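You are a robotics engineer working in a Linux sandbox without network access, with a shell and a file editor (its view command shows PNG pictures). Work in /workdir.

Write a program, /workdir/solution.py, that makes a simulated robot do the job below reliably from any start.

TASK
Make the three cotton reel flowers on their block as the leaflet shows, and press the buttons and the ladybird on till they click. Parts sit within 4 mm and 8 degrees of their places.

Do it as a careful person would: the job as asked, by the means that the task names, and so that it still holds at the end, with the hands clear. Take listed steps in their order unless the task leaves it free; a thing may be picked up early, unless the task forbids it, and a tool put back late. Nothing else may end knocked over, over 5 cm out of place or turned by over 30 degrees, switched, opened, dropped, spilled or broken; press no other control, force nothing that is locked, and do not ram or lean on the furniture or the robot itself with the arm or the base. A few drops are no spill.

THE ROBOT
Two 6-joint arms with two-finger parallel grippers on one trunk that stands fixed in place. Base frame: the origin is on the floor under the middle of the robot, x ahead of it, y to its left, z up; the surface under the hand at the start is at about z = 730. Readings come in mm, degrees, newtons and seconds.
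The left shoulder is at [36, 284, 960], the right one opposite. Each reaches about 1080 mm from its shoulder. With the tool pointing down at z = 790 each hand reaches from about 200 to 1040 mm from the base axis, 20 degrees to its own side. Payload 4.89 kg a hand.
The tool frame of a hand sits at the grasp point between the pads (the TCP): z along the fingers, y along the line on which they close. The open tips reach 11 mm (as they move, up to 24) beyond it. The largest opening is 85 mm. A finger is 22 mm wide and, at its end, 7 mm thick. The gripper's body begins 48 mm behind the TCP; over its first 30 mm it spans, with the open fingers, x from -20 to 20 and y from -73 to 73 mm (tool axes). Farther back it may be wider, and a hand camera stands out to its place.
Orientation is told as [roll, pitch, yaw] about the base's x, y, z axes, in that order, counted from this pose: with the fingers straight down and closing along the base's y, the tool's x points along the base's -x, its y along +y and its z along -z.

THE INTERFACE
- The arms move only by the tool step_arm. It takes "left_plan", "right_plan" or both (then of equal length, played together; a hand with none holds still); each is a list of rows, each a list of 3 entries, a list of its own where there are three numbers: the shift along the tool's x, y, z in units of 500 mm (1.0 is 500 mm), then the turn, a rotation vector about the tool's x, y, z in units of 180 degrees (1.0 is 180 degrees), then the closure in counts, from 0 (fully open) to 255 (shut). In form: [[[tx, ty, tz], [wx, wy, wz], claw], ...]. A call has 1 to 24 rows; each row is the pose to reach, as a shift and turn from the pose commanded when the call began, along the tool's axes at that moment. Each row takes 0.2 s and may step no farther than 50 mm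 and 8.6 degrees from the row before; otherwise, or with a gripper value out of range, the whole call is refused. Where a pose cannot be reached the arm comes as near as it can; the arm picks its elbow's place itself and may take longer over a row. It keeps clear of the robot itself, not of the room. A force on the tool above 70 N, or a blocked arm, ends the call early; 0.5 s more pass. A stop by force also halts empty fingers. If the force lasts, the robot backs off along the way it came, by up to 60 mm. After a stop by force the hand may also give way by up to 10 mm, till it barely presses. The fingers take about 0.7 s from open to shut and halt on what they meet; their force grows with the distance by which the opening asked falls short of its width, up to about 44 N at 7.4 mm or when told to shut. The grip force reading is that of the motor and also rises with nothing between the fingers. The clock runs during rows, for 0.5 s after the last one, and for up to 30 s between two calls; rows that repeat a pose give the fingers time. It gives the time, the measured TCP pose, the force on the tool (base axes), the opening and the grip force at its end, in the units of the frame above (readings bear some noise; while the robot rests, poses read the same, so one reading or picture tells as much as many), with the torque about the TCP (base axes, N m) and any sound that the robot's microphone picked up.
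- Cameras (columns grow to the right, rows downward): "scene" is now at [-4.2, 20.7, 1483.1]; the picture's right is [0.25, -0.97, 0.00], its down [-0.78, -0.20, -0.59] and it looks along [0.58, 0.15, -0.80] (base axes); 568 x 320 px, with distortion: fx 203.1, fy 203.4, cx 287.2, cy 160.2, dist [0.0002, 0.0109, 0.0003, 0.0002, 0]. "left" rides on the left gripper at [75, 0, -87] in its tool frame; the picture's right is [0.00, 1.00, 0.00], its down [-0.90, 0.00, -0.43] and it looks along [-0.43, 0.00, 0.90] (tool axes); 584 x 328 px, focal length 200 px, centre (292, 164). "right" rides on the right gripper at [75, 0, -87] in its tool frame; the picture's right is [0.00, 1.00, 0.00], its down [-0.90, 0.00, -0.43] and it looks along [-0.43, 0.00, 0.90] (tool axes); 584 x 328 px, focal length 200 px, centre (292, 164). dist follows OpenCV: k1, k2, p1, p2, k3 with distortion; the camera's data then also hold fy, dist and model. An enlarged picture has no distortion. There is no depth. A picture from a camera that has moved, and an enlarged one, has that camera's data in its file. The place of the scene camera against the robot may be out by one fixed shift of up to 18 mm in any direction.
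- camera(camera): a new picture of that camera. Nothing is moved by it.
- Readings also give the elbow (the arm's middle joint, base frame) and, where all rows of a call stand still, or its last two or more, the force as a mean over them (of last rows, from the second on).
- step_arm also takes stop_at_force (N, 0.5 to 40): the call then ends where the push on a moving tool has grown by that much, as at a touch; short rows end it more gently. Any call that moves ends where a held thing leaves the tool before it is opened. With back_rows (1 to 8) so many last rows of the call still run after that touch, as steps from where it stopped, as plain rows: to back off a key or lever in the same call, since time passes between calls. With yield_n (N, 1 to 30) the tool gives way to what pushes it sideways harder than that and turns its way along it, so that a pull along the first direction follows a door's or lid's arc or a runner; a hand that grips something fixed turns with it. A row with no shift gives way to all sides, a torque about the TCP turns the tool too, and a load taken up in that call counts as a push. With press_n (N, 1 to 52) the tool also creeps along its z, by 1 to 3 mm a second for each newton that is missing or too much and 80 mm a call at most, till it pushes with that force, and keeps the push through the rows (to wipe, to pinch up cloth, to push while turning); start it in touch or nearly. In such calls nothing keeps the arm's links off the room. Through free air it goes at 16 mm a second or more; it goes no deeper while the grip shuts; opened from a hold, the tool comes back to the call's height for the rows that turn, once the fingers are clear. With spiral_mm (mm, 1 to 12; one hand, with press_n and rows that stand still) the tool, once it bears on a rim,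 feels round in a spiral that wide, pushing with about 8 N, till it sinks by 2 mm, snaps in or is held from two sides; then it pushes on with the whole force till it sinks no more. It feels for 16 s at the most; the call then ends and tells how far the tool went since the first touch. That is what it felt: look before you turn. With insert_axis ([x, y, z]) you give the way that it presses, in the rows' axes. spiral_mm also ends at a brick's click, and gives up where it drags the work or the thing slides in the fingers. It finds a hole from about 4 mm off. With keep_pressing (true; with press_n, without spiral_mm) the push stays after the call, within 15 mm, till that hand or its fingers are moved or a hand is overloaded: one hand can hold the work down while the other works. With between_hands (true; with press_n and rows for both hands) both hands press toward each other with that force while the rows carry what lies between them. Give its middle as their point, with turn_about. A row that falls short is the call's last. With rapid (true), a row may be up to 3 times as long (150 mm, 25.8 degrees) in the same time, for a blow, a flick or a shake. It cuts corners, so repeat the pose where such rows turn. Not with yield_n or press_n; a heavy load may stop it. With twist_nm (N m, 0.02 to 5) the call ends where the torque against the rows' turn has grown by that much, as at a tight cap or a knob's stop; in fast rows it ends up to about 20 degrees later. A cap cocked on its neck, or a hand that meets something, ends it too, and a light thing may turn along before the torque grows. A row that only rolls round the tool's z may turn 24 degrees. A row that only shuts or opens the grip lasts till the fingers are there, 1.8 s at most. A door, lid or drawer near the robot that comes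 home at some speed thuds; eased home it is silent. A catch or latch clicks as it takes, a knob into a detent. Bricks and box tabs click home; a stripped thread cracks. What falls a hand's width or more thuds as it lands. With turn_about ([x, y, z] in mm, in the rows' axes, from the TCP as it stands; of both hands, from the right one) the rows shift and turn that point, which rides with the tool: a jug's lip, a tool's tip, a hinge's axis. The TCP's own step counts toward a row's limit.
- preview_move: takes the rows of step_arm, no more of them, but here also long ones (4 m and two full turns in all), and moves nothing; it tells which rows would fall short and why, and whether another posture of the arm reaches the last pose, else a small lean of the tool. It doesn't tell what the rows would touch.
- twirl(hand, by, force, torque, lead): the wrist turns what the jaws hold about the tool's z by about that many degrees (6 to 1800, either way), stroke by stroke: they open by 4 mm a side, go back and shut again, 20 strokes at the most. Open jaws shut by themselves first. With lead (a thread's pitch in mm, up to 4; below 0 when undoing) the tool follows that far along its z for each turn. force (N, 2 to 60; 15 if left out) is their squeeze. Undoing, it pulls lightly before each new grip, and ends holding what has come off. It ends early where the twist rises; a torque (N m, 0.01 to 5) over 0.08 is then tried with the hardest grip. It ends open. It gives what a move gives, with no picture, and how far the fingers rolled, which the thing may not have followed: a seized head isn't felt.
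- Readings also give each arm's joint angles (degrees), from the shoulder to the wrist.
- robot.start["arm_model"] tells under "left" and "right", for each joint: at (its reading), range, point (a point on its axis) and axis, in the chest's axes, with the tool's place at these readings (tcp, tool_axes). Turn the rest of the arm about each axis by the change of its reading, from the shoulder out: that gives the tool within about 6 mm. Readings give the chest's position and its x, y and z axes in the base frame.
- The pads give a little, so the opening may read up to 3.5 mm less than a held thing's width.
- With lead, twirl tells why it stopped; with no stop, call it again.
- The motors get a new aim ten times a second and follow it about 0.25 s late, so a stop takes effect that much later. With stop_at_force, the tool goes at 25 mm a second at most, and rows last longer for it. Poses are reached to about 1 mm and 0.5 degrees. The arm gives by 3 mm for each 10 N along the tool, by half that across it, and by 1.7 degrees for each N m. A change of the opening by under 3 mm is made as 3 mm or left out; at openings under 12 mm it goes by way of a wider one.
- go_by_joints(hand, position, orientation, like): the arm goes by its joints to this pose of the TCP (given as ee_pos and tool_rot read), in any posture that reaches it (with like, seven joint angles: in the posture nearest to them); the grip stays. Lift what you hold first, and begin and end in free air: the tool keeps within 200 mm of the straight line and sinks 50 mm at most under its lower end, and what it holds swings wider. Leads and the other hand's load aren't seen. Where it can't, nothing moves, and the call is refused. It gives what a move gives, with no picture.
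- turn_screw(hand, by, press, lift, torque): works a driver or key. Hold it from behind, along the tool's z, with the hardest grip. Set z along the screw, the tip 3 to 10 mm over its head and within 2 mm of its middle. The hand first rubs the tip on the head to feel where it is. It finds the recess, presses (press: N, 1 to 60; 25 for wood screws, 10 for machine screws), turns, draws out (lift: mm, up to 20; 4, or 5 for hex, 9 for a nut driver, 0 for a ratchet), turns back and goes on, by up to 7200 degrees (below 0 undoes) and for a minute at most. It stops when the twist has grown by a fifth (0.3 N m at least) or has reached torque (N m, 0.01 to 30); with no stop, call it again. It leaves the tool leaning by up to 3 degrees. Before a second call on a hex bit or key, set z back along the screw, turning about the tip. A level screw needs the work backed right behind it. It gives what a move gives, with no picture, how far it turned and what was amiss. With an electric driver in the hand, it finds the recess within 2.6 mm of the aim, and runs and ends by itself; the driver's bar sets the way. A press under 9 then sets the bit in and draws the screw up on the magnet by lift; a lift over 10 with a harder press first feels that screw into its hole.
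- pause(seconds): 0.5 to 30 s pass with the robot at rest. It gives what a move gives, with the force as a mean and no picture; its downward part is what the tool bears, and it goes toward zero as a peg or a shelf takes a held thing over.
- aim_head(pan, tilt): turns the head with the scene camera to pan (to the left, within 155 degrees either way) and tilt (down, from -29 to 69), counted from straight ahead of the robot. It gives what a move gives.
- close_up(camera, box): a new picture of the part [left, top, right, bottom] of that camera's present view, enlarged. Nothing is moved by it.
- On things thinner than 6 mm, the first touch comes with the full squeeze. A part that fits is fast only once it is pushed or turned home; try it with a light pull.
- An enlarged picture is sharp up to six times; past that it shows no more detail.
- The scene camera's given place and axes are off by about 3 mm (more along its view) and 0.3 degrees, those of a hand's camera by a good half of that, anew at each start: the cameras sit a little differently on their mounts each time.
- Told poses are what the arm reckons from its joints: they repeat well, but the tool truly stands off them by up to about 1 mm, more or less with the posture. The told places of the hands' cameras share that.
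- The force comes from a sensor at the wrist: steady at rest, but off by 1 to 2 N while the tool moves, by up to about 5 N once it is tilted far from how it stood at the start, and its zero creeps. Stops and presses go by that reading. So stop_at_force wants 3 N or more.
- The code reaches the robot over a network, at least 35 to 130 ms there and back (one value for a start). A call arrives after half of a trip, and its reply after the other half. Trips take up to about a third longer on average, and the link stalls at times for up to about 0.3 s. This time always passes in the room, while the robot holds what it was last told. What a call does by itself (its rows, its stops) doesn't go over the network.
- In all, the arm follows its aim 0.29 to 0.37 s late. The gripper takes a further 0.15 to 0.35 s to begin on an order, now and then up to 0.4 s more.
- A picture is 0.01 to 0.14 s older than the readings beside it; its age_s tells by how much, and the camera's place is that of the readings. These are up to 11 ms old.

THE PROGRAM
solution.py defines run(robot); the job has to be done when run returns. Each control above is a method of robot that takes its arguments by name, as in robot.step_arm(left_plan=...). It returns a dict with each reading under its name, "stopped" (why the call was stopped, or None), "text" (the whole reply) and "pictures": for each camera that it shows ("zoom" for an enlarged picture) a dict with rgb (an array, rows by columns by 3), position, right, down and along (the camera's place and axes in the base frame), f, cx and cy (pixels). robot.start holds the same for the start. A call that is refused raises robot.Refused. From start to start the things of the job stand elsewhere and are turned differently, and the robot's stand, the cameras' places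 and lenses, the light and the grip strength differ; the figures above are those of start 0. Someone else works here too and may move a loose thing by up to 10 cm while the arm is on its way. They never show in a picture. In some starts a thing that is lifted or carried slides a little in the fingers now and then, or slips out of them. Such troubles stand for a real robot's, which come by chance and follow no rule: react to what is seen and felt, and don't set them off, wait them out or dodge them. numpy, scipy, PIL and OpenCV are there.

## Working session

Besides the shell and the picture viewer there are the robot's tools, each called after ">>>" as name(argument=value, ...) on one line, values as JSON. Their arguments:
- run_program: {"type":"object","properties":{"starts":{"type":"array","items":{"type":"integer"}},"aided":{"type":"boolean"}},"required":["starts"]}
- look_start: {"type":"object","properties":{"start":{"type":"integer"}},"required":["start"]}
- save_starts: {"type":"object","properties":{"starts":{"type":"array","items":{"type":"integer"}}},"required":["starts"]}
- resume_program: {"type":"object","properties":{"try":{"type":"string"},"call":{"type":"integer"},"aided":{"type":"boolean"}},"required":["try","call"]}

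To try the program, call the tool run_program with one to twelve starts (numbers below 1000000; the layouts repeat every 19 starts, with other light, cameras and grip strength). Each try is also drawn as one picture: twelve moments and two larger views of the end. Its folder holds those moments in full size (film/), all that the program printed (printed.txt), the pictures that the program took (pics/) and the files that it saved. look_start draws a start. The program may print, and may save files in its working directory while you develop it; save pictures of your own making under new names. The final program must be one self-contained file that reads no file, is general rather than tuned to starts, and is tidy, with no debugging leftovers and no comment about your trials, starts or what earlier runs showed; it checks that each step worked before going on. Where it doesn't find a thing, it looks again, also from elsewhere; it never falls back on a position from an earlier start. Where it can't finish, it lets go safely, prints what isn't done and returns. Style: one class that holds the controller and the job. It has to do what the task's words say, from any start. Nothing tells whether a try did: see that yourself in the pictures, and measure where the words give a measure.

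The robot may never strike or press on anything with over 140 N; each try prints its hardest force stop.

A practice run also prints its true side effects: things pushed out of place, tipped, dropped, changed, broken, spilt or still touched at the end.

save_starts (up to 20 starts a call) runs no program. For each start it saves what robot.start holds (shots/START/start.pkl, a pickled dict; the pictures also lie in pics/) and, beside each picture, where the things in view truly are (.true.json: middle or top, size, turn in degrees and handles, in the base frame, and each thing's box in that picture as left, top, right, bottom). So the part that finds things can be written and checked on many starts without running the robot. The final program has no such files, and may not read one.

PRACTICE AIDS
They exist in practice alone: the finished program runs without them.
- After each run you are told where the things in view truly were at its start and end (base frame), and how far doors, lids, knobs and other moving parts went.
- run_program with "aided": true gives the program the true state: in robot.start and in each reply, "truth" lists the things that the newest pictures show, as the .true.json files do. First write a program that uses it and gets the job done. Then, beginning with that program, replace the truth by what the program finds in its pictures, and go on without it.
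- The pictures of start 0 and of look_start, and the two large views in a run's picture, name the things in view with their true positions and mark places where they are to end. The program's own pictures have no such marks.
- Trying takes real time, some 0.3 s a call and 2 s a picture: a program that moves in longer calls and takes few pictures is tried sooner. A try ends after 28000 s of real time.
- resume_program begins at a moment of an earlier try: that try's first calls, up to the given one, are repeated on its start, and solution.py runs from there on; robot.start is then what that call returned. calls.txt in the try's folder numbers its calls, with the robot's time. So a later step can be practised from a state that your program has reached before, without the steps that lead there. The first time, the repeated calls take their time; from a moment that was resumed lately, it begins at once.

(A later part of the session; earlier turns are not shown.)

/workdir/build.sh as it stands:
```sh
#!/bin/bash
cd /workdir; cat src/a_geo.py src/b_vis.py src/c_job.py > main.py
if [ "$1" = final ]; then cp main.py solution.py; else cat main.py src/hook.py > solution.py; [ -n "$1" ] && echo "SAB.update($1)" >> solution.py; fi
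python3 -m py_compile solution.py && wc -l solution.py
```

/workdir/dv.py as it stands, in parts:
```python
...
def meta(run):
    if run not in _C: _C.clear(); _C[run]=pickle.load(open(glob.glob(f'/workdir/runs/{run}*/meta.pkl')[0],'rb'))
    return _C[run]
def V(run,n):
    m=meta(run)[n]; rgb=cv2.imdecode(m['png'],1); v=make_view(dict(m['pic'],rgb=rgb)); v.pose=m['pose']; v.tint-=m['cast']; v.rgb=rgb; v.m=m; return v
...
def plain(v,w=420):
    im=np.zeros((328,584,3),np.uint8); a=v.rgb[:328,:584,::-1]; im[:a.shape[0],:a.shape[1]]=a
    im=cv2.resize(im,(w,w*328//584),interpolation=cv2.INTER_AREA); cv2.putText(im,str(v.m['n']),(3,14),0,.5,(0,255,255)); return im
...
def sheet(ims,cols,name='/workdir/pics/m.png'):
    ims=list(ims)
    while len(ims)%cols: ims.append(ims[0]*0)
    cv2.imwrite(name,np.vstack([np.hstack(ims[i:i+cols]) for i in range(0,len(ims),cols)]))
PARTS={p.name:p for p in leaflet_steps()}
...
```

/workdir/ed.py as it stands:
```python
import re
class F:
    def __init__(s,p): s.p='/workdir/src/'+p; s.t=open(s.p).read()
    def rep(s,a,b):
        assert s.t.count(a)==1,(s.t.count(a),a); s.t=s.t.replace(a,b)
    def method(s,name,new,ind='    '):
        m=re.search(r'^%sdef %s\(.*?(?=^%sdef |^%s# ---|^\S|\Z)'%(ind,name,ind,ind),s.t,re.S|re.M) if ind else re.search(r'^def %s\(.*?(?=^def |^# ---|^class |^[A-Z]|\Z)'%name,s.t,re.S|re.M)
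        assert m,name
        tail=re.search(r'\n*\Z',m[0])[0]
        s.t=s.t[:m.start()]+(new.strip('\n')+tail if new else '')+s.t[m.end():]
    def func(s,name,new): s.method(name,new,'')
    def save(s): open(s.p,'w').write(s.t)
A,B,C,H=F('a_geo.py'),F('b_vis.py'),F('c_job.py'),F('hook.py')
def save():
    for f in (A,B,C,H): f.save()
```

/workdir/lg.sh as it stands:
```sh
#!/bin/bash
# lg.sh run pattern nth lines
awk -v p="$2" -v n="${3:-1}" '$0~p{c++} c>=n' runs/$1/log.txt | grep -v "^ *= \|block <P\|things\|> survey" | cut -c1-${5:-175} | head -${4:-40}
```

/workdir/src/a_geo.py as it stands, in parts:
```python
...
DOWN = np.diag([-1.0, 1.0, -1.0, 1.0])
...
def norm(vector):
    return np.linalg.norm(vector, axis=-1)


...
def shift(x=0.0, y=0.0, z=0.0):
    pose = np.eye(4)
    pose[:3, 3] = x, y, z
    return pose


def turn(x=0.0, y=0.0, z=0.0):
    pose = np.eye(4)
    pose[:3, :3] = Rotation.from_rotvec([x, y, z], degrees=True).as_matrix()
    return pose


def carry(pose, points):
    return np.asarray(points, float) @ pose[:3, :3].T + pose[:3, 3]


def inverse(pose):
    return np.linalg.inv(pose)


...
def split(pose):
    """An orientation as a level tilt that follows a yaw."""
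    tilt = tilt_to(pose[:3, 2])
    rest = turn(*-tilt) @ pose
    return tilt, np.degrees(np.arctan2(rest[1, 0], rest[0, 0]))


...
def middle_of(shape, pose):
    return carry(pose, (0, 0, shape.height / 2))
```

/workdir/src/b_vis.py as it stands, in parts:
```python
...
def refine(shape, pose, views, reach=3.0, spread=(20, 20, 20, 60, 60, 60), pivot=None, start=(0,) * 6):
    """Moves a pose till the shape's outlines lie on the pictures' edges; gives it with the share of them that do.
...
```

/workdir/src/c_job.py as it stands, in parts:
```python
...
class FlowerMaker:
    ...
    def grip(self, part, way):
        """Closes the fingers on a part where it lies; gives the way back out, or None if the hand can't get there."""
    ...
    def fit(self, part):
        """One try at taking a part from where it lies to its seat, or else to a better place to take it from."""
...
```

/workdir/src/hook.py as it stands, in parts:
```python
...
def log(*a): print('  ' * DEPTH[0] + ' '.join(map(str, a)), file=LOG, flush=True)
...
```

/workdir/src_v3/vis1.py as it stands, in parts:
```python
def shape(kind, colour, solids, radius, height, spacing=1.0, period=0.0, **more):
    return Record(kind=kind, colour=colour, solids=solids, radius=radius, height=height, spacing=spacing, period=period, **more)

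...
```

>>> run_program(starts=[0,1,6,14,15,17,18,13], aided=true)

```text
start 0: the program ran to its end; ended at 510 s after 360 calls; force stops 0; side effects: none; picture: runs/025_start0/film.png
truly, at the start (base frame, mm): flower block middle [452.0, 192.0, 751.0], turned 37.0 degrees; short green stem middle [585.0, 422.0, 801.0], turned 90.0 degrees; pink cotton reel middle [385.0, 597.0, 754.0], turned 36.0 degrees; pink tin flower middle [688.0, -98.0, 736.0], turned -139.0 degrees; long green stem middle [585.0, 538.0, 828.0], turned 90.0 degrees; purple cotton reel middle [362.0, 501.0, 758.0], turned -24.0 degrees; purple tin flower middle [432.0, -168.0, 744.0], turned -97.0 degrees; medium green stem middle [585.0, 480.0, 814.0], turned 90.0 degrees; orange cotton reel middle [521.0, 444.0, 758.0], turned 92.0 degrees; orange tin flower middle [551.0, -23.0, 744.0], turned -15.0 degrees; yellow button middle [373.0, 15.0, 743.0], turned -180.0 degrees; yellow button middle [689.0, -195.0, 735.0], turned 102.0 degrees; yellow button middle [584.0, -195.0, 735.0], turned 44.0 degrees; wooden ladybird middle [474.0, 15.0, 745.0], turned 38.0 degrees; petal board middle [490.0, -80.0, 734.0], turned -90.0 degrees; flower leaflet middle [726.0, 200.0, 863.0], turned -90.0 degrees
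truly, at the end (base frame, mm): flower block middle [452.0, 192.0, 751.0], turned 37.0 degrees; short green stem middle [387.0, 143.0, 799.0], turned 21.0 degrees; pink cotton reel middle [385.0, 597.0, 754.0], turned 34.0 degrees; pink tin flower middle [688.0, -98.0, 736.0], turned -139.0 degrees; long green stem middle [452.0, 192.0, 826.0], turned -10.0 degrees; purple cotton reel middle [360.0, 501.0, 758.0], turned -25.0 degrees; purple tin flower middle [432.0, -168.0, 744.0], turned -97.0 degrees; medium green stem middle [518.0, 242.0, 813.0], turned -81.0 degrees; orange cotton reel middle [519.0, 443.0, 758.0], turned 92.0 degrees; orange tin flower middle [551.0, -23.0, 744.0], turned -15.0 degrees; yellow button middle [373.0, 15.0, 743.0], turned -180.0 degrees; yellow button middle [689.0, -195.0, 735.0], turned 102.0 degrees; yellow button middle [584.0, -195.0, 735.0], turned 44.0 degrees; wooden ladybird middle [474.0, 15.0, 745.0], turned 38.0 degrees
short stem: the arm was held up on its way
long stem: it slipped out of the fingers
medium stem: it slipped out of the fingers
All three flowers and the ladybird are in place.

start 1: the program ran to its end; ended at 1329 s after 1028 calls; force stops 0; side effects: none; picture: runs/025_start1/film.png
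truly, at the start (base frame, mm): flower block middle [465.0, 153.0, 751.0], turned -98.0 degrees; short green stem middle [570.0, 366.0, 801.0], turned 91.0 degrees; pink cotton reel middle [518.0, 442.0, 758.0], turned 85.0 degrees; pink tin flower middle [635.0, -229.0, 742.0], turned -8.0 degrees; long green stem middle [568.0, 482.0, 828.0], turned 91.0 degrees; purple cotton reel middle [505.0, 493.0, 758.0], turned 77.0 degrees; purple tin flower middle [507.0, -244.0, 742.0], turned -148.0 degrees; medium green stem middle [569.0, 424.0, 814.0], turned 91.0 degrees; orange cotton reel middle [354.0, 391.0, 758.0], turned -158.0 degrees; orange tin flower middle [563.0, -53.0, 744.0], turned -110.0 degrees; yellow button middle [367.0, -73.0, 743.0], turned 59.0 degrees; yellow button middle [611.0, -115.0, 743.0], turned -97.0 degrees; yellow button middle [560.0, -123.0, 743.0], turned -130.0 degrees; wooden ladybird middle [432.0, -32.0, 743.0], turned 61.0 degrees; flower leaflet middle [717.0, 147.0, 863.0], turned -89.0 degrees; stem board middle [474.0, 422.0, 747.0], turned -89.0 degrees
truly, at the end (base frame, mm): flower block middle [465.0, 153.0, 751.0], turned -98.0 degrees; short green stem middle [476.0, 234.0, 799.0], turned -145.0 degrees; pink cotton reel middle [518.0, 442.0, 758.0], turned 85.0 degrees; pink tin flower middle [635.0, -229.0, 742.0], turned -8.0 degrees; long green stem middle [465.0, 153.0, 826.0], turned -26.0 degrees; purple cotton reel middle [505.0, 492.0, 758.0], turned 76.0 degrees; purple tin flower middle [507.0, -244.0, 742.0], turned -148.0 degrees; orange cotton reel middle [354.0, 391.0, 758.0], turned -158.0 degrees; orange tin flower middle [563.0, -53.0, 744.0], turned -110.0 degrees; yellow button middle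 [367.0, -73.0, 743.0], turned 59.0 degrees; yellow button middle [611.0, -115.0, 743.0], turned -97.0 degrees; yellow button middle [560.0, -123.0, 743.0], turned -130.0 degrees; wooden ladybird middle [432.0, -32.0, 743.0], turned 61.0 degrees
short stem: it slipped out of the fingers
long stem: it slipped out of the fingers
long stem: no hand can take it
long stem: no hand can take it
long stem: no hand can take it
long stem: no hand can take it
long stem: no hand can take it
long stem: no hand can take it
medium stem: it slipped out of the fingers
medium stem: it was not found
medium stem: it was not found
medium stem: it was not found
medium stem: it was not found
medium stem: it was not found
medium stem: it was not found
medium stem: it was not found
medium stem: it was not found
medium stem: it was not found
medium stem: it was not found
medium stem: it was not found
Not done: medium stem

start 6: the program ran to its end; ended at 689 s after 474 calls; force stops 0; side effects: none; picture: runs/025_start6/film.png
truly, at the start (base frame, mm): flower block middle [472.0, 66.0, 751.0], turned -95.0 degrees; short green stem middle [585.0, 272.0, 801.0], turned 90.0 degrees; pink cotton reel middle [490.0, 388.0, 758.0], turned 48.0 degrees; pink tin flower middle [633.0, -281.0, 743.0], turned 125.0 degrees; long green stem middle [585.0, 388.0, 828.0], turned 90.0 degrees; purple cotton reel middle [394.0, 407.0, 758.0], turned 3.0 degrees; purple tin flower middle [366.0, -237.0, 744.0], turned -125.0 degrees; medium green stem middle [585.0, 330.0, 814.0], turned 90.0 degrees; orange cotton reel middle [493.0, 318.0, 758.0], turned -97.0 degrees; orange tin flower middle [575.0, -181.0, 744.0], turned 90.0 degrees; yellow button middle [387.0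, -145.0, 743.0], turned -63.0 degrees; yellow button middle [444.0, -201.0, 743.0], turned -106.0 degrees; yellow button middle [459.0, -349.0, 735.0], turned -95.0 degrees; wooden ladybird middle [553.0, -120.0, 742.0], turned 32.0 degrees; flower leaflet middle [726.0, 50.0, 863.0], turned -90.0 degrees; petal board middle [490.0, -230.0, 734.0], turned -90.0 degrees
truly, at the end (base frame, mm): flower block middle [472.0, 66.0, 751.0], turned -95.0 degrees; short green stem middle [479.0, 148.0, 799.0], turned 146.0 degrees; pink cotton reel middle [489.0, 391.0, 758.0], turned 49.0 degrees; pink tin flower middle [633.0, -281.0, 743.0], turned 125.0 degrees; long green stem middle [623.0, 141.0, 734.0], turned 175.0 degrees; purple cotton reel middle [393.0, 408.0, 758.0], turned 3.0 degrees; purple tin flower middle [366.0, -237.0, 744.0], turned -125.0 degrees; medium green stem middle [584.0, 334.0, 814.0], turned 91.0 degrees; orange cotton reel middle [493.0, 321.0, 758.0], turned -96.0 degrees; orange tin flower middle [575.0, -181.0, 744.0], turned 90.0 degrees; yellow button middle [387.0, -145.0, 743.0], turned -63.0 degrees; yellow button middle [444.0, -201.0, 743.0], turned -106.0 degrees; yellow button middle [459.0, -349.0, 735.0], turned -95.0 degrees; wooden ladybird middle [553.0, -120.0, 742.0], turned 32.0 degrees
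short stem: the arm was held up on its way
long stem: it slipped out of the fingers
long stem: no hand can take it
long stem: no hand can take it
long stem: no hand can take it
long stem: no hand can take it
long stem: no hand can take it
long stem: no hand can take it
long stem: no hand can take it
long stem: no hand can take it
long stem: no hand can take it
long stem: no hand can take it
long stem: no hand can take it
Not done: long stem, medium stem

start 14: the program ran to its end; ended at 1007 s after 830 calls; force stops 0; side effects: rf stem c on the floor; picture: runs/025_start14/film.png
truly, at the start (base frame, mm): flower block middle [406.0, 175.0, 751.0], turned -160.0 degrees; short green stem middle [535.0, 372.0, 801.0], turned 90.0 degrees; pink cotton reel middle [374.0, 505.0, 758.0], turned 24.0 degrees; pink tin flower middle [589.0, -157.0, 741.0], turned -127.0 degrees; long green stem middle [535.0, 488.0, 828.0], turned 90.0 degrees; purple cotton reel middle [329.0, 368.0, 758.0], turned 147.0 degrees; purple tin flower middle [478.0, -194.0, 744.0], turned -163.0 degrees; medium green stem middle [535.0, 430.0, 814.0], turned 90.0 degrees; orange cotton reel middle [309.0, 497.0, 758.0], turned -35.0 degrees; orange tin flower middle [469.0, -18.0, 740.0], turned -152.0 degrees; yellow button middle [286.0, -162.0, 741.0], turned 101.0 degrees; yellow button middle [392.0, -248.0, 735.0], turned -40.0 degrees; yellow button middle [311.0, -248.0, 735.0], turned -32.0 degrees; wooden ladybird middle [542.0, -45.0, 745.0], turned 3.0 degrees; flower leaflet middle [676.0, 150.0, 863.0], turned -90.0 degrees; petal board middle [440.0, -130.0, 734.0], turned -90.0 degrees
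truly, at the end (base frame, mm): flower block middle [406.0, 175.0, 751.0], turned -160.0 degrees; short green stem middle [484.0, 203.0, 799.0], turned -117.0 degrees; pink cotton reel middle [375.0, 505.0, 758.0], turned 24.0 degrees; pink tin flower middle [589.0, -157.0, 741.0], turned -127.0 degrees; long green stem middle [406.0, 176.0, 826.0], turned 118.0 degrees; purple cotton reel middle [329.0, 368.0, 758.0], turned 147.0 degrees; purple tin flower middle [478.0, -194.0, 744.0], turned -163.0 degrees; orange cotton reel middle [310.0, 497.0, 758.0], turned -35.0 degrees; orange tin flower middle [469.0, -18.0, 740.0], turned -152.0 degrees; yellow button middle [286.0, -162.0, 741.0], turned 101.0 degrees; yellow button middle [392.0, -248.0, 735.0], turned -40.0 degrees; yellow button middle [311.0, -248.0, 735.0], turned -32.0 degrees; wooden ladybird middle [542.0, -45.0, 745.0], turned 3.0 degrees
short stem: it slipped out of the fingers
long stem: it slipped out of the fingers
medium stem: it slipped out of the fingers
medium stem: it was not found
medium stem: it was not found
medium stem: it was not found
medium stem: it was not found
medium stem: it was not found
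medium stem: it was not found
medium stem: it was not found
medium stem: it was not found
medium stem: it was not found
medium stem: it was not found
medium stem: it was not found
Not done: medium stem

start 15: the program ran to its end; ended at 527 s after 371 calls; force stops 0; side effects: none; picture: runs/025_start15/film.png
truly, at the start (base frame, mm): flower block middle [459.0, 133.0, 751.0], turned 42.0 degrees; short green stem middle [569.0, 321.0, 801.0], turned 91.0 degrees; pink cotton reel middle [507.0, 332.0, 758.0], turned 146.0 degrees; pink tin flower middle [563.0, -202.0, 744.0], turned -96.0 degrees; long green stem middle [568.0, 437.0, 828.0], turned 91.0 degrees; purple cotton reel middle [485.0, 435.0, 758.0], turned 87.0 degrees; purple tin flower middle [520.0, -293.0, 741.0], turned 97.0 degrees; medium green stem middle [569.0, 379.0, 814.0], turned 91.0 degrees; orange cotton reel middle [437.0, 371.0, 758.0], turned -59.0 degrees; orange tin flower middle [335.0, -246.0, 741.0], turned 171.0 degrees; yellow button middle [484.0, -93.0, 743.0], turned -86.0 degrees; yellow button middle [411.0, -259.0, 743.0], turned 77.0 degrees; yellow button middle [641.0, -190.0, 735.0], turned -162.0 degrees; wooden ladybird middle [414.0, -104.0, 745.0], turned -18.0 degrees; flower leaflet middle [714.0, 101.0, 863.0], turned -89.0 degrees; stem board middle [473.0, 377.0, 747.0], turned -89.0 degrees
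truly, at the end (base frame, mm): flower block middle [459.0, 133.0, 751.0], turned 42.0 degrees; short green stem middle [445.0, 208.0, 734.0], turned 132.0 degrees; pink cotton reel middle [507.0, 332.0, 758.0], turned 146.0 degrees; pink tin flower middle [563.0, -202.0, 744.0], turned -96.0 degrees; long green stem middle [568.0, 437.0, 828.0], turned 91.0 degrees; purple cotton reel middle [485.0, 435.0, 758.0], turned 87.0 degrees; purple tin flower middle [520.0, -293.0, 741.0], turned 97.0 degrees; medium green stem middle [569.0, 379.0, 814.0], turned 91.0 degrees; orange cotton reel middle [437.0, 371.0, 758.0], turned -59.0 degrees; orange tin flower middle [335.0, -246.0, 741.0], turned 171.0 degrees; yellow button middle [484.0, -93.0, 743.0], turned -86.0 degrees; yellow button middle [411.0, -259.0, 743.0], turned 77.0 degrees; yellow button middle [641.0, -190.0, 735.0], turned -162.0 degrees; wooden ladybird middle [414.0, -104.0, 745.0], turned -18.0 degrees
short stem: it slipped out of the fingers
short stem: no hand can take it
short stem: no hand can take it
short stem: no hand can take it
short stem: no hand can take it
short stem: no hand can take it
short stem: no hand can take it
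short stem: no hand can take it
short stem: no hand can take it
short stem: no hand can take it
short stem: no hand can take it
short stem: no hand can take it
Not done: short stem, long stem, medium stem

start 17: the program ran to its end; ended at 415 s after 325 calls; force stops 0; side effects: none; picture: runs/025_start17/film.png
truly, at the start (base frame, mm): flower block middle [560.0, 201.0, 751.0], turned -84.0 degrees; short green stem middle [685.0, 422.0, 801.0], turned 90.0 degrees; pink cotton reel middle [545.0, 411.0, 758.0], turned 7.0 degrees; pink tin flower middle [467.0, -189.0, 741.0], turned 175.0 degrees; long green stem middle [685.0, 538.0, 828.0], turned 90.0 degrees; purple cotton reel middle [627.0, 572.0, 758.0], turned -146.0 degrees; purple tin flower middle [607.0, -146.0, 744.0], turned -103.0 degrees; medium green stem middle [685.0, 480.0, 814.0], turned 90.0 degrees; orange cotton reel middle [520.0, 526.0, 758.0], turned -154.0 degrees; orange tin flower middle [590.0, -8.0, 744.0], turned 16.0 degrees; yellow button middle [453.0, 26.0, 740.0], turned -57.0 degrees; yellow button middle [557.0, -72.0, 743.0], turned 100.0 degrees; yellow button middle [720.0, -192.0, 735.0], turned -39.0 degrees; wooden ladybird middle [503.0, 27.0, 742.0], turned 150.0 degrees; flower leaflet middle [826.0, 200.0, 863.0], turned -90.0 degrees; petal board middle [590.0, -80.0, 734.0], turned -90.0 degrees
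truly, at the end (base frame, mm): flower block middle [560.0, 201.0, 751.0], turned -84.0 degrees; short green stem middle [552.0, 283.0, 799.0], turned -142.0 degrees; pink cotton reel middle [545.0, 411.0, 758.0], turned 7.0 degrees; pink tin flower middle [467.0, -189.0, 741.0], turned 175.0 degrees; long green stem middle [560.0, 201.0, 826.0], turned 36.0 degrees; purple cotton reel middle [627.0, 572.0, 758.0], turned -146.0 degrees; purple tin flower middle [607.0, -146.0, 744.0], turned -103.0 degrees; medium green stem middle [568.0, 119.0, 813.0], turned -94.0 degrees; orange cotton reel middle [520.0, 526.0, 758.0], turned -154.0 degrees; orange tin flower middle [590.0, -8.0, 744.0], turned 16.0 degrees; yellow button middle [453.0, 26.0, 740.0], turned -57.0 degrees; yellow button middle [557.0, -72.0, 743.0], turned 100.0 degrees; yellow button middle [720.0, -192.0, 735.0], turned -39.0 degrees; wooden ladybird middle [503.0, 27.0, 742.0], turned 150.0 degrees
short stem: it slipped out of the fingers
medium stem: it slipped out of the fingers
All three flowers and the ladybird are in place.

start 18: the program ran to its end; ended at 494 s after 371 calls; force stops 0; side effects: none; picture: runs/025_start18/film.png
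truly, at the start (base frame, mm): flower block middle [436.0, 71.0, 751.0], turned 47.0 degrees; short green stem middle [535.0, 272.0, 801.0], turned 90.0 degrees; pink cotton reel middle [385.0, 343.0, 758.0], turned -166.0 degrees; pink tin flower middle [468.0, -299.0, 744.0], turned 98.0 degrees; long green stem middle [535.0, 388.0, 828.0], turned 90.0 degrees; purple cotton reel middle [307.0, 287.0, 758.0], turned -113.0 degrees; purple tin flower middle [631.0, -220.0, 736.0], turned 28.0 degrees; medium green stem middle [535.0, 330.0, 814.0], turned 90.0 degrees; orange cotton reel middle [329.0, 475.0, 750.0], turned 118.0 degrees; orange tin flower middle [525.0, -181.0, 744.0], turned 90.0 degrees; yellow button middle [385.0, -116.0, 735.0], turned 4.0 degrees; yellow button middle [541.0, -327.0, 743.0], turned -81.0 degrees; yellow button middle [310.0, -287.0, 743.0], turned 125.0 degrees; wooden ladybird middle [348.0, -188.0, 745.0], turned 17.0 degrees; flower leaflet middle [676.0, 50.0, 863.0], turned -90.0 degrees; petal board middle [440.0, -230.0, 734.0], turned -90.0 degrees
truly, at the end (base frame, mm): flower block middle [436.0, 71.0, 751.0], turned 47.0 degrees; short green stem middle [575.0, 182.0, 738.0], turned -155.0 degrees; pink cotton reel middle [385.0, 343.0, 758.0], turned -166.0 degrees; pink tin flower middle [468.0, -299.0, 744.0], turned 98.0 degrees; long green stem middle [535.0, 388.0, 828.0], turned 90.0 degrees; purple cotton reel middle [307.0, 287.0, 758.0], turned -113.0 degrees; purple tin flower middle [631.0, -220.0, 736.0], turned 28.0 degrees; medium green stem middle [535.0, 330.0, 814.0], turned 90.0 degrees; orange cotton reel middle [329.0, 475.0, 750.0], turned 118.0 degrees; orange tin flower middle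 [525.0, -181.0, 744.0], turned 90.0 degrees; yellow button middle [385.0, -116.0, 735.0], turned 4.0 degrees; yellow button middle [541.0, -327.0, 743.0], turned -81.0 degrees; yellow button middle [310.0, -287.0, 743.0], turned 125.0 degrees; wooden ladybird middle [348.0, -188.0, 745.0], turned 17.0 degrees
short stem: it slipped out of the fingers
short stem: no hand can take it
short stem: no hand can take it
short stem: no hand can take it
short stem: no hand can take it
short stem: no hand can take it
short stem: no hand can take it
short stem: no hand can take it
short stem: no hand can take it
short stem: no hand can take it
short stem: no hand can take it
short stem: no hand can take it
Not done: short stem, long stem, medium stem

start 13: the program ran to its end; ended at 569 s after 413 calls; force stops 0; side effects: none; picture: runs/025_start13/film.png
truly, at the start (base frame, mm): flower block middle [570.0, 75.0, 751.0], turned 45.0 degrees; short green stem middle [692.0, 270.0, 801.0], turned 90.0 degrees; pink cotton reel middle [617.0, 275.0, 758.0], turned -46.0 degrees; pink tin flower middle [785.0, -328.0, 736.0], turned -79.0 degrees; long green stem middle [693.0, 386.0, 828.0], turned 90.0 degrees; purple cotton reel middle [530.0, 378.0, 758.0], turned 104.0 degrees; purple tin flower middle [666.0, -215.0, 744.0], turned 39.0 degrees; medium green stem middle [692.0, 328.0, 814.0], turned 90.0 degrees; orange cotton reel middle [576.0, 445.0, 750.0], turned 13.0 degrees; orange tin flower middle [532.0, -135.0, 744.0], turned 27.0 degrees; yellow button middle [602.0, -133.0, 743.0], turned -58.0 degrees; yellow button middle [742.0, -208.0, 740.0], turned -68.0 degrees; yellow button middle [487.0, -223.0, 743.0], turned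 95.0 degrees; wooden ladybird middle [445.0, -160.0, 742.0], turned -140.0 degrees; petal board middle [595.0, -232.0, 734.0], turned -90.0 degrees; stem board middle [597.0, 329.0, 747.0], turned -90.0 degrees
truly, at the end (base frame, mm): flower block middle [570.0, 75.0, 751.0], turned 45.0 degrees; short green stem middle [482.0, -121.0, 734.0], turned 102.0 degrees; pink cotton reel middle [617.0, 276.0, 758.0], turned -46.0 degrees; pink tin flower middle [785.0, -328.0, 736.0], turned -79.0 degrees; long green stem middle [693.0, 386.0, 828.0], turned 90.0 degrees; purple cotton reel middle [530.0, 378.0, 758.0], turned 104.0 degrees; purple tin flower middle [666.0, -215.0, 744.0], turned 39.0 degrees; medium green stem middle [692.0, 328.0, 814.0], turned 90.0 degrees; orange cotton reel middle [576.0, 445.0, 750.0], turned 13.0 degrees; orange tin flower middle [532.0, -135.0, 744.0], turned 27.0 degrees; yellow button middle [602.0, -133.0, 743.0], turned -58.0 degrees; yellow button middle [742.0, -208.0, 740.0], turned -68.0 degrees; yellow button middle [487.0, -223.0, 743.0], turned 95.0 degrees; wooden ladybird middle [445.0, -160.0, 742.0], turned -140.0 degrees
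short stem: it slipped out of the fingers
short stem: it is not on its seat
short stem: no hand can take it
short stem: no hand can take it
short stem: no hand can take it
short stem: no hand can take it
short stem: no hand can take it
short stem: no hand can take it
short stem: no hand can take it
short stem: no hand can take it
short stem: no hand can take it
Not done: short stem, long stem, medium stem
```

```bash
cd /workdir && for s in 0 1 6 13 14 15 17 18; do echo == $s; grep "SABOTAGE\|MOVED.*stem\|held thing left" runs/025_start$s/log.txt | sed 's/  */ /g' | cut -c1-130 | head -9; done
python3 - <<'E'
exec(open('dv.py').read().split("if __name__")[0])
ims=[]
for r,k in (('025_start1','long'),('025_start6','long'),('025_start15','short'),('025_start18','short'),('025_start13','short')):
    M=meta(r)
    c=[m['n'] for m in M if m['stack'][-1]=='examine' and any(k in t['name'] and t['tilt']>30 for t in m['truth'])]
    n=c[-1] if r!='025_start1' else c[4]
    ims.append(plain(V(r,n))); print(r,n)
M=meta('025_start1'); n=[m['n'] for m in M if m['cam']=='scene'][-3]; ims.append(plain(V('025_start1',n)))
sheet(ims,3)
E
```

```text
== 0
 !! SABOTAGE short stem row 0 of 4 [367.4, 225.6, 836.2]
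 !! SABOTAGE long stem row 9 of 13 [484.4, 308.0, 1041.6]
 !! MOVED long green stem [583. 537. 828.] [380. 321. 734.] 90
 !! SABOTAGE medium stem row 0 of 6 [555.0, 334.5, 914.4]
 !! MOVED medium green stem [582. 479. 814.] [529. 382. 742.] 90
== 1
 !! SABOTAGE short stem row 2 of 6 [436.5, 309.0, 896.6]
 !! MOVED short green stem [570. 366. 801.] [365. 282. 734.] 90
 !! SABOTAGE long stem row 7 of 15 [532.4, 308.9, 1042.4]
 !! MOVED long green stem [568. 482. 828.] [539. 270. 738.] 94
 !! SABOTAGE medium stem row 5 of 9 [390.6, -7.7, 914.7]
== 6
 !! SABOTAGE short stem row 0 of 4 [561.4, 125.9, 836.0]
 !! SABOTAGE long stem row 5 of 10 [523.9, 175.4, 1042.2]
 !! MOVED long green stem [584. 392. 828.] [623. 141. 734.] 90
== 13
 !! SABOTAGE short stem row 0 of 8 [566.9, 156.6, 897.7]
 !! MOVED short green stem [692. 270. 801.] [591. 235. 742.] 90
== 14
 !! SABOTAGE short stem row 5 of 9 [503.5, 119.8, 896.1]
 !! SABOTAGE long stem row 6 of 10 [397.4, 54.6, 943.0]
 !! SABOTAGE medium stem row 2 of 9 [362.1, 93.2, 914.8]
== 15
 !! SABOTAGE short stem row 0 of 4 [394.6, 164.0, 835.9]
 !! MOVED short green stem [569. 321. 801.] [445. 208. 734.] 90
== 17
 !! SABOTAGE short stem row 2 of 6 [635.7, 283.6, 895.3]
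 !! MOVED short green stem [685. 422. 801.] [659. 210. 734.] 90
 !! SABOTAGE medium stem row 2 of 9 [511.7, 90.1, 914.7]
== 18
 !! SABOTAGE short stem row 0 of 17 [516.0, 199.3, 897.0]
 !! MOVED short green stem [535. 272. 801.] [575. 182. 738.] 95
025_start1 69
025_start6 177
025_start15 148
025_start18 148
025_start13 156
```

View /workdir/pics/m.png

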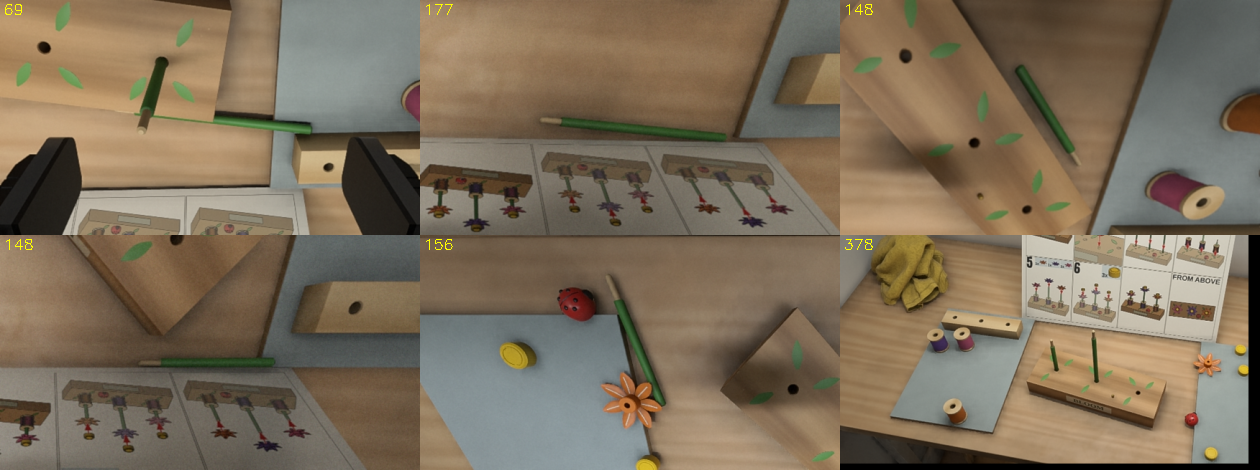

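```bash
cd /workdir && python3 - <<'E'
exec(open('dv.py').read().split("if __name__")[0])
last=None
for m in meta('025_start1'):
    b=[(t['centre'],t['tilt'],t['yaw']) for t in m['truth'] if 'medium' in t['name']]
    if b and b!=last: print(m['n'],m['call'],m['stack'][-2:],m['cam'],b); last=b
print([ (m['n'],m['stack'][-1],m['cam']) for m in meta('025_start1') if m['call']>int(open('runs/025_start1/log.txt').read().split('SABOTAGE medium')[1].split('recover #')[1].split()[0])][:26])
E
for s in 0 6; do grep -B3 -A12 "SABOTAGE short" runs/025_start$s/log.txt | grep -v "things\|block <P" | cut -c1-170; echo; done; ./lg.sh 025_start13 "SABOTAGE short" 1 60 170
```

```text
0 5 ['prepare'] scene [([569.0, 424.0, 814.0], 0, 91.0)]
32 92 ['recover', 'survey'] scene [([570.0, 424.0, 814.0], 0, 91.0)]
177 488 ['insert', 'find_mouth'] left [([546.0, 111.0, 835.0], 0, 9.0)]
179 497 ['recover', 'survey'] scene [([222.0, 30.0, 50.0], 90, -48.0)]
[(179, 'survey', 'scene'), (180, 'survey', 'scene'), (181, 'survey', 'scene'), (182, 'survey', 'scene'), (183, 'survey', 'scene'), (184, 'survey', 'scene'), (185, 'survey', 'scene'), (186, 'survey', 'scene'), (187, 'locate', 'left'), (188, 'locate', 'left'), (189, 'locate', 'right'), (190, 'locate', 'right'), (191, 'locate', 'right'), (192, 'locate', 'right'), (193, 'locate', 'left'), (194, 'locate', 'left'), (195, 'locate', 'left'), (196, 'locate', 'left'), (197, 'survey', 'scene'), (198, 'survey', 'scene'), (199, 'survey', 'scene'), (200, 'survey', 'scene'), (201, 'survey', 'scene'), (202, 'survey', 'scene'), (203, 'survey', 'scene'), (204, 'survey', 'scene')]
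    = True
  > insert short stem #84 left
    > find_mouth short stem #84 left
      !! SABOTAGE short stem row 0 of 4 [367.4, 225.6, 836.2]
      #88 {'stop_at_force': 15} [367.4, 225.6, 836.2] F [-0.1, -0.6, -0.3] op 8.0 sabotage []
> recover #88 left
  > set_down [1] #88 left
    #93 {'stop_at_force': 5.0} [584.8, 421.7, 850.1] F [0.3, -0.4, 0.8] op 8.0 stopped in row 7 (left hand): the force on the tool changed by as much as was asked; the c 
    - feel <T [584.2 421.8 804.3] t0.1 y45.1> 3.00 = 45.81
    #94 {'press_n': 5, 'spiral_mm': 5} [579.3, 423.8, 848.9] F [1.4, -5.1, 5.0] op 8.0  ['the left tool went since the first touch: [-5.1, 1.9, -1.1]']
    > let_go 70 #94 left
      - feel <T [579.3 423.7 918.8] t1.1 y45.1> 5.00 10.00 = 2.44
  > survey None #96 left
> fit short stem #102 left

    = True
  > insert short stem #85 left
    > find_mouth short stem #85 left
      !! SABOTAGE short stem row 0 of 4 [561.4, 125.9, 836.0]
      #89 {'stop_at_force': 15} [561.4, 125.9, 836.0] F [0.5, 0.9, 0.0] op 8.0 sabotage []
> recover #89 left
  > set_down [1] #89 left
    #99 {'stop_at_force': 5.0} [584.9, 271.6, 849.7] F [0.1, 0.1, 1.2] op 8.0 stopped in row 7 (left hand): the force on the tool changed by as much as was asked; the c [
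    - feel <T [584.3 271.6 804.7] t0.1 y44.6> 3.00 = 45.03
    #100 {'press_n': 5, 'spiral_mm': 5} [586.2, 276.8, 848.5] F [-4.8, -1.4, 5.4] op 8.0  ['the left tool went since the first touch: [1.3, 5.1, -1.4]']
    > let_go 70 #100 left
      - feel <T [586.2 276.7 918.5] t0.1 y44.6> 5.00 10.00 = 2.91
  > survey None #102 left
> fit short stem #108 left

      !! SABOTAGE short stem row 0 of 8 [566.9, 156.6, 897.7]
      #88 {} [566.9, 156.6, 897.7] F [0.0, 0.2, 0.0] op 0.0 sabotage []
> recover #88 left
  - feel <T [566.9 156.6 937.7] t0.0 y35.0> 5.00 10.00 = 0.24
    !! MOVED short green stem [692. 270. 801.] [591. 235. 742.] 90
> fit short stem #96 left
  > locate short stem #96 left
    > examine stem [597.4 239.5 744.5] #96 left
      - trace_stem stem (view view view) [597.4 239.5 744.5] = (<P [639.1 265.  742.4] t90.3 y-15.0> 0.75)
  > pick short stem <T [568.7 215.3 763.2] t21.4 y30.6> #112 left
    ~ refine stem [43] by [ 0.1 -0.1 -0. ] [-0.  0. -0.] share 0.88 err [ 0.1 -0.7  0. ] tilt 90.3/90 yaw 0.0
    - feel <T [568.7 215.2 763.1] t21.4 y30.6> = 0.38
    - feel <T [568.8 214.8 833.2] t21.4 y30.5> 5.00 15.00 = 0.51
  > insert short stem #120 left
    > find_mouth short stem #120 left
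      !! SLID short stem tool frame [ 1.8 -0.3  4.7] tilt 62 72 pic 44
      !! SLID short stem tool frame [ 1.8 -0.3  4.7] tilt 62 72 pic 45
      !! SLID short stem tool frame [1.1 0.3 3.8] tilt 62 72 pic 46
      !! SLID short stem tool frame [1.1 0.3 3.8] tilt 62 72 pic 47
      > track_block (view view) #130 left
        - find_block (view view) = True
    > check_grip #134 left
      !! SLID short stem tool frame [ 1.7 -0.1  4.2] tilt 10 0 pic 48
      ~ held stem 48 by [ 0.2 -0.4 -0. ] [-0.1 -0.   0. ] share 0.45 err [ 3.9  2.4 -0.4] tilt 0.2/10 yaw 0.0
    > lower short stem <P [512.8  15.7 742.5] t0.0 y0.1> [512.8  15.7 766.5] [0. 0. 0.] #135 left
      #137 {'stop_at_force': 4.0} [530.6, 28.6, 851.3] F [-1.6, 0.3, 0.1] op 8.1 stopped in row 7 (left hand): the force on the tool changed by as much as was asked; the 
      - feel <T [530.3  28.7 840.7] t72.0 y36.2> 1.50 4.00 = 10.61
      #138 {'press_n': 5, 'spiral_mm': 5} [490.9, -0.8, 847.3] F [-0.7, 0.3, 1.5] op 8.1  ['the left tool went since the first touch: [-37.7, -27.5, -4.2]']
    > find_mouth short stem #139 left
      !! SLID short stem tool frame [-0.1  0.5 -7.9] tilt 91 72 pic 49
      !! SLID short stem tool frame [-0.1  0.5 -7.9] tilt 91 72 pic 50
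      !! SLID short stem tool frame [-0.6  1.  -7.8] tilt 92 72 pic 51
      !! SLID short stem tool frame [ 0.   0.2 -7.8] tilt 92 72 pic 52
      > track_block (view view) #149 left
        - find_block (view view) = True
    > check_grip #153 left
      !! SLID short stem tool frame [-0.2  0.3 -8.5] tilt 19 0 pic 53
      ~ held stem 53 by [ 0.1  0.1 -0. ] [ 0.1 -0.1  0. ] share 0.65 err [-6.4 -5.1 -2.4] tilt 0.1/19 yaw 0.0
    > lower short stem <P [512.9  16.  742.5] t0.0 y0.2> [512.9  16.  766.5] [0. 0. 0.] #154 left
      #160 {'stop_at_force': 4.0} [530.3, 28.2, 847.8] F [-1.8, 0.5, 0.3] op 8.1 stopped in row 9 (left hand): the force on the tool changed by as much as was asked; the 
      - feel <T [530.4  29.  840.6] t72.2 y36.2> 1.50 4.00 = 7.20
      #161 {'press_n': 5, 'spiral_mm': 5} [481.8, -6.8, 828.4] F [-1.1, 0.9, -0.3] op 8.1  []
  > settle short stem <P [512.9  16.  742.5] t0.0 y0.2> #161 left
    - feel <T [481.8  -6.8 826.6] t72.1 y36.1> 4.00 5 = 1.10
    > press_home short stem #162 left
    > let_go 49.00 #162 left
      - feel <T [480.9  -7.1 881.2] t72.1 y36.1> 5.00 10.00 = 1.12
> check short stem #164 left
  > measure short stem #164 left
    > track_block (view view) #172 left
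      - find_block (view view) = True
    > inspect short stem (view view) #172 left
      ~ refine stem [54, 56] by [-1.   0.3  0. ] [0.  0.1 0. ] share 0.05 err [ 29.7 137.   65.5] tilt 0.2/90 yaw 0.0
    > track_block (view view) #180 left
      - find_block (view view) = True
    > inspect short stem (view view) #180 left
      ~ refine stem [58, 60] by [-1.3 -2.1  0. ] [ 0.3 -0.3  0. ] share 0.06 err [ 29.5 134.8  65.5] tilt 0.5/90 yaw 0.0
> recover #180 left
  - feel <T [579.4 -41.6 966.3] t0.1 y36.3> 5.00 10.00 = 0.59
> fit short stem #188 left
```

```bash
cd /workdir && for s in 0 1 6 13 14 17; do echo == $s; grep "> pick\|~ held\|first touch\|^> trim" runs/025_start$s/log.txt | sed 's/  */ /g' | grep -A2 "pick.* t[1-9][0-9]" | grep -v "t0\.. y\|^--" | cut -c1-150; done
python3 - <<'E'
exec(open('dv.py').read().split("if __name__")[0])
ims=[]
for r in ('025_start13','025_start0','025_start14','025_start17'):
    for m in meta(r):
        if m['stack'][-1]=='check_grip' and norm(split(m['tcp']@DOWN)[0])>30 and len(ims)<6:
            ims.append(plain(V(r,m['n']))); print(r,m['n'],m['held'][0])
sheet(ims,3)
E
```

```text
== 0
 > pick long stem <T [331.6 301. 758.1] t18.0 y22.8> #208 right
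 ~ held stem 77 by [-0.2 -0.2 -0.3] [0. 0.1 0. ] share 0.94 err [ 0.9 -0.9 0.4] tilt 0.1/0 yaw 0.0
 > pick medium stem <T [521.7 339.9 763.2] t18.0 y80.1> #298 left
 ~ held stem 106 by [-0.5 -0.1 -0.1] [ 0.2 0. -0. ] share 0.95 err [-0.2 0.5 -0.4] tilt 0.3/0 yaw 0.0
== 1
 > pick short stem <T [343.4 272.6 757.5] t18.0 y21.1> #111 right
 ~ held stem 48 by [0.4 0.3 0.2] [ 0. 0. -0.] share 0.71 err [-0.7 0.3 -0.7] tilt 0.3/1 yaw 0.0
 > pick long stem <T [549.8 278.6 761.7] t30.8 y82.0> #418 left
 ~ held stem 164 by [0.8 0.4 0. ] [-0.3 -0.2 0. ] share 0.84 err [ 0.7 0. -3.7] tilt 0.3/0 yaw 0.0
== 6
== 13
 > pick short stem <T [568.7 215.3 763.2] t21.4 y30.6> #112 left
 ~ held stem 48 by [ 0.2 -0.4 -0. ] [-0.1 -0. 0. ] share 0.45 err [ 3.9 2.4 -0.4] tilt 0.2/10 yaw 0.0
 #138 {'press_n': 5, 'spiral_mm': 5} [490.9, -0.8, 847.3] F [-0.7, 0.3, 1.5] op 8.1 ['the left tool went since the first touch: [-37.7, -27.5, -4.2]']
== 14
 > pick short stem <T [497.2 31.3 757.5] t18.0 y83.2> #116 left
 ~ held stem 50 by [-0.6 0.1 0.2] [-0.2 0.5 -0. ] share 0.90 err [-0.2 0.1 0.1] tilt 0.2/0 yaw 0.0
 > pick long stem <T [382.3 -85. 767.4] t20.5 y82.6> #212 right
 ~ held stem 81 by [-0. -0. -0.3] [-0.1 -0.2 0. ] share 0.91 err [ 0.3 -0.4 -0.7] tilt 0.2/0 yaw 0.0
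== 17
 > pick short stem <T [656.8 185.8 757.3] t17.7 y85.6> #108 left
 ~ held stem 47 by [-0.3 -0.3 -0.4] [ 0.1 -0.2 0. ] share 0.92 err [-0.5 1.9 0.4] tilt 0.4/1 yaw 0.0
 > pick medium stem <T [552.2 89.7 793.2] t17.8 y8.0> #261 left
 ~ held stem 98 by [-0.3 0.3 0.2] [0.4 0.5 0. ] share 0.97 err [-0.6 0. -0.8] tilt 0.4/0 yaw 0.0
025_start13 48 short stem
025_start13 53 short stem
025_start0 77 long stem
025_start0 106 medium stem
025_start14 50 short stem
025_start14 81 long stem
```

View /workdir/pics/m.png

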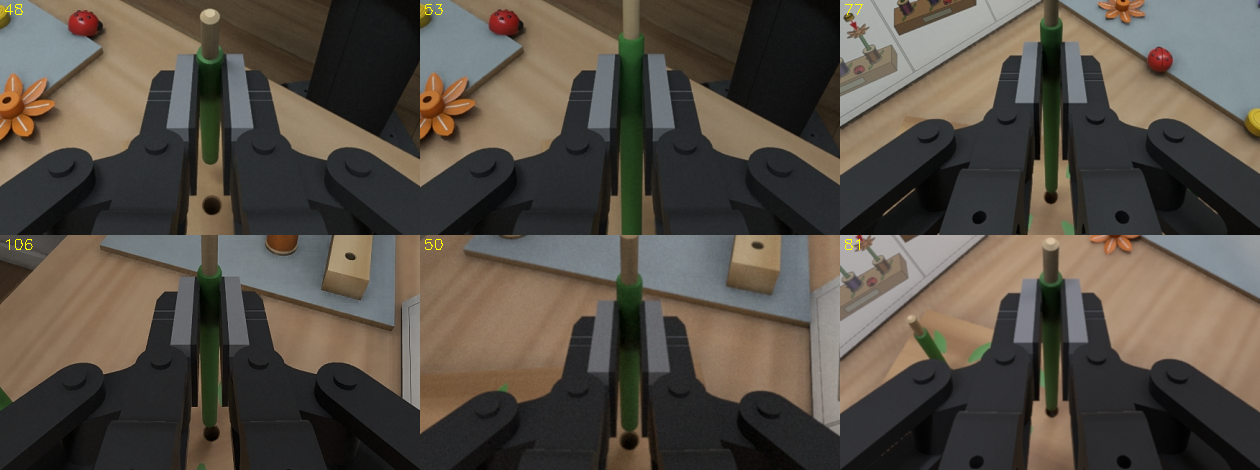

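```bash
cd /workdir && python3 - <<'E'
from ed import *
B.func('fit_held','''
def fit_held(shape, pose, grip, view):
    """The pose of a held part and its share. It may have turned between the pads, or slid along its axis;
    a stem that is held from the side may also have swung."""
    pinch = np.clip(carry(grip, (0, 0, 22))[2], 0, shape.height)
    pivot = pose @ turn(z=np.degrees(np.arctan2(-grip[0, 1], grip[1, 1]))) @ shift(z=pinch)
    swings = shape.kind == "stem" and grip[2, 2] > -0.9
    spread = shape.play[0], 1, shape.play[1], 0.4, 8 if swings else 1, 12 if shape.period else 0.01
    starts = itertools.product((0, 3.5, -3.5), range(-24, 25, 4) if swings else (0,), (0, 15, -15) if shape.period else (0,))
    fits = [refine(shape, pose, [view], 2.5, spread, pivot, (0, 0, z, 0, swing, spin)) for z, swing, spin in starts]
    return max(fits, key=lambda fit: fit[1])
''')
save()
E
./build.sh; python3 - <<'E'
exec(open('dv.py').read().split("if __name__")[0])
for r in ('025_start13','025_start0','025_start14','025_start17','025_start1'):
    for m in meta(r):
        if m['stack'][-1]=='check_grip' and norm(split(m['tcp']@DOWN)[0])>30:
            v=V(r,m['n']); sh=PARTS[m['held'][0]].shape; g=m['held'][1]; P=m['tcp']@inverse(g); t0=time.time()
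            p,s=fit_held(sh,P,g,v); t=[t for t in m['truth'] if m['held'][0].split()[0] in t['name']][0]
            print(r,m['n'],'share %.2f'%s,middle_of(sh,p)-t['centre'],'tilt %.1f/%d'%(norm(split(p)[0]),t['tilt']),'foot moved',(p-P)[:3,3],'%.1fs'%(time.time()-t0))
E
```

```text
1698 solution.py
025_start13 48 share 0.93 [0.39 0.1  0.55] tilt 10.7/10 foot moved [-11.64  -8.99   1.89] 0.7s
025_start13 53 share 0.84 [-2.69 -2.22 -1.79] tilt 12.1/19 foot moved [13.45 10.01  1.87] 0.7s
025_start0 77 share 0.94 [ 1.1  -1.07  0.49] tilt 0.4/0 foot moved [ 0.44 -0.78 -0.25] 0.7s
025_start0 106 share 0.95 [-0.25  0.55 -0.34] tilt 0.3/0 foot moved [-0.73  0.18 -0.08] 0.7s
025_start14 50 share 0.89 [-0.21  0.1   0.01] tilt 0.4/0 foot moved [-0.62  0.79  0.14] 0.7s
025_start14 81 share 0.91 [ 0.33 -0.39 -0.69] tilt 0.2/0 foot moved [ 0.2   0.09 -0.32] 0.7s
025_start17 47 share 0.92 [-0.49  1.95  0.43] tilt 0.4/1 foot moved [-0.25 -0.13 -0.33] 0.7s
025_start17 98 share 0.93 [-0.6   0.16 -0.9 ] tilt 0.7/0 foot moved [-0.83  1.52  0.07] 0.7s
025_start1 48 share 0.75 [-1.44  1.22 -0.7 ] tilt 4.1/1 foot moved [-3.17  4.17  0.3 ] 0.7s
025_start1 164 share 0.91 [ 0.93 -0.38 -3.77] tilt 2.1/0 foot moved [-0.06  2.92  0.03] 0.7s
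```

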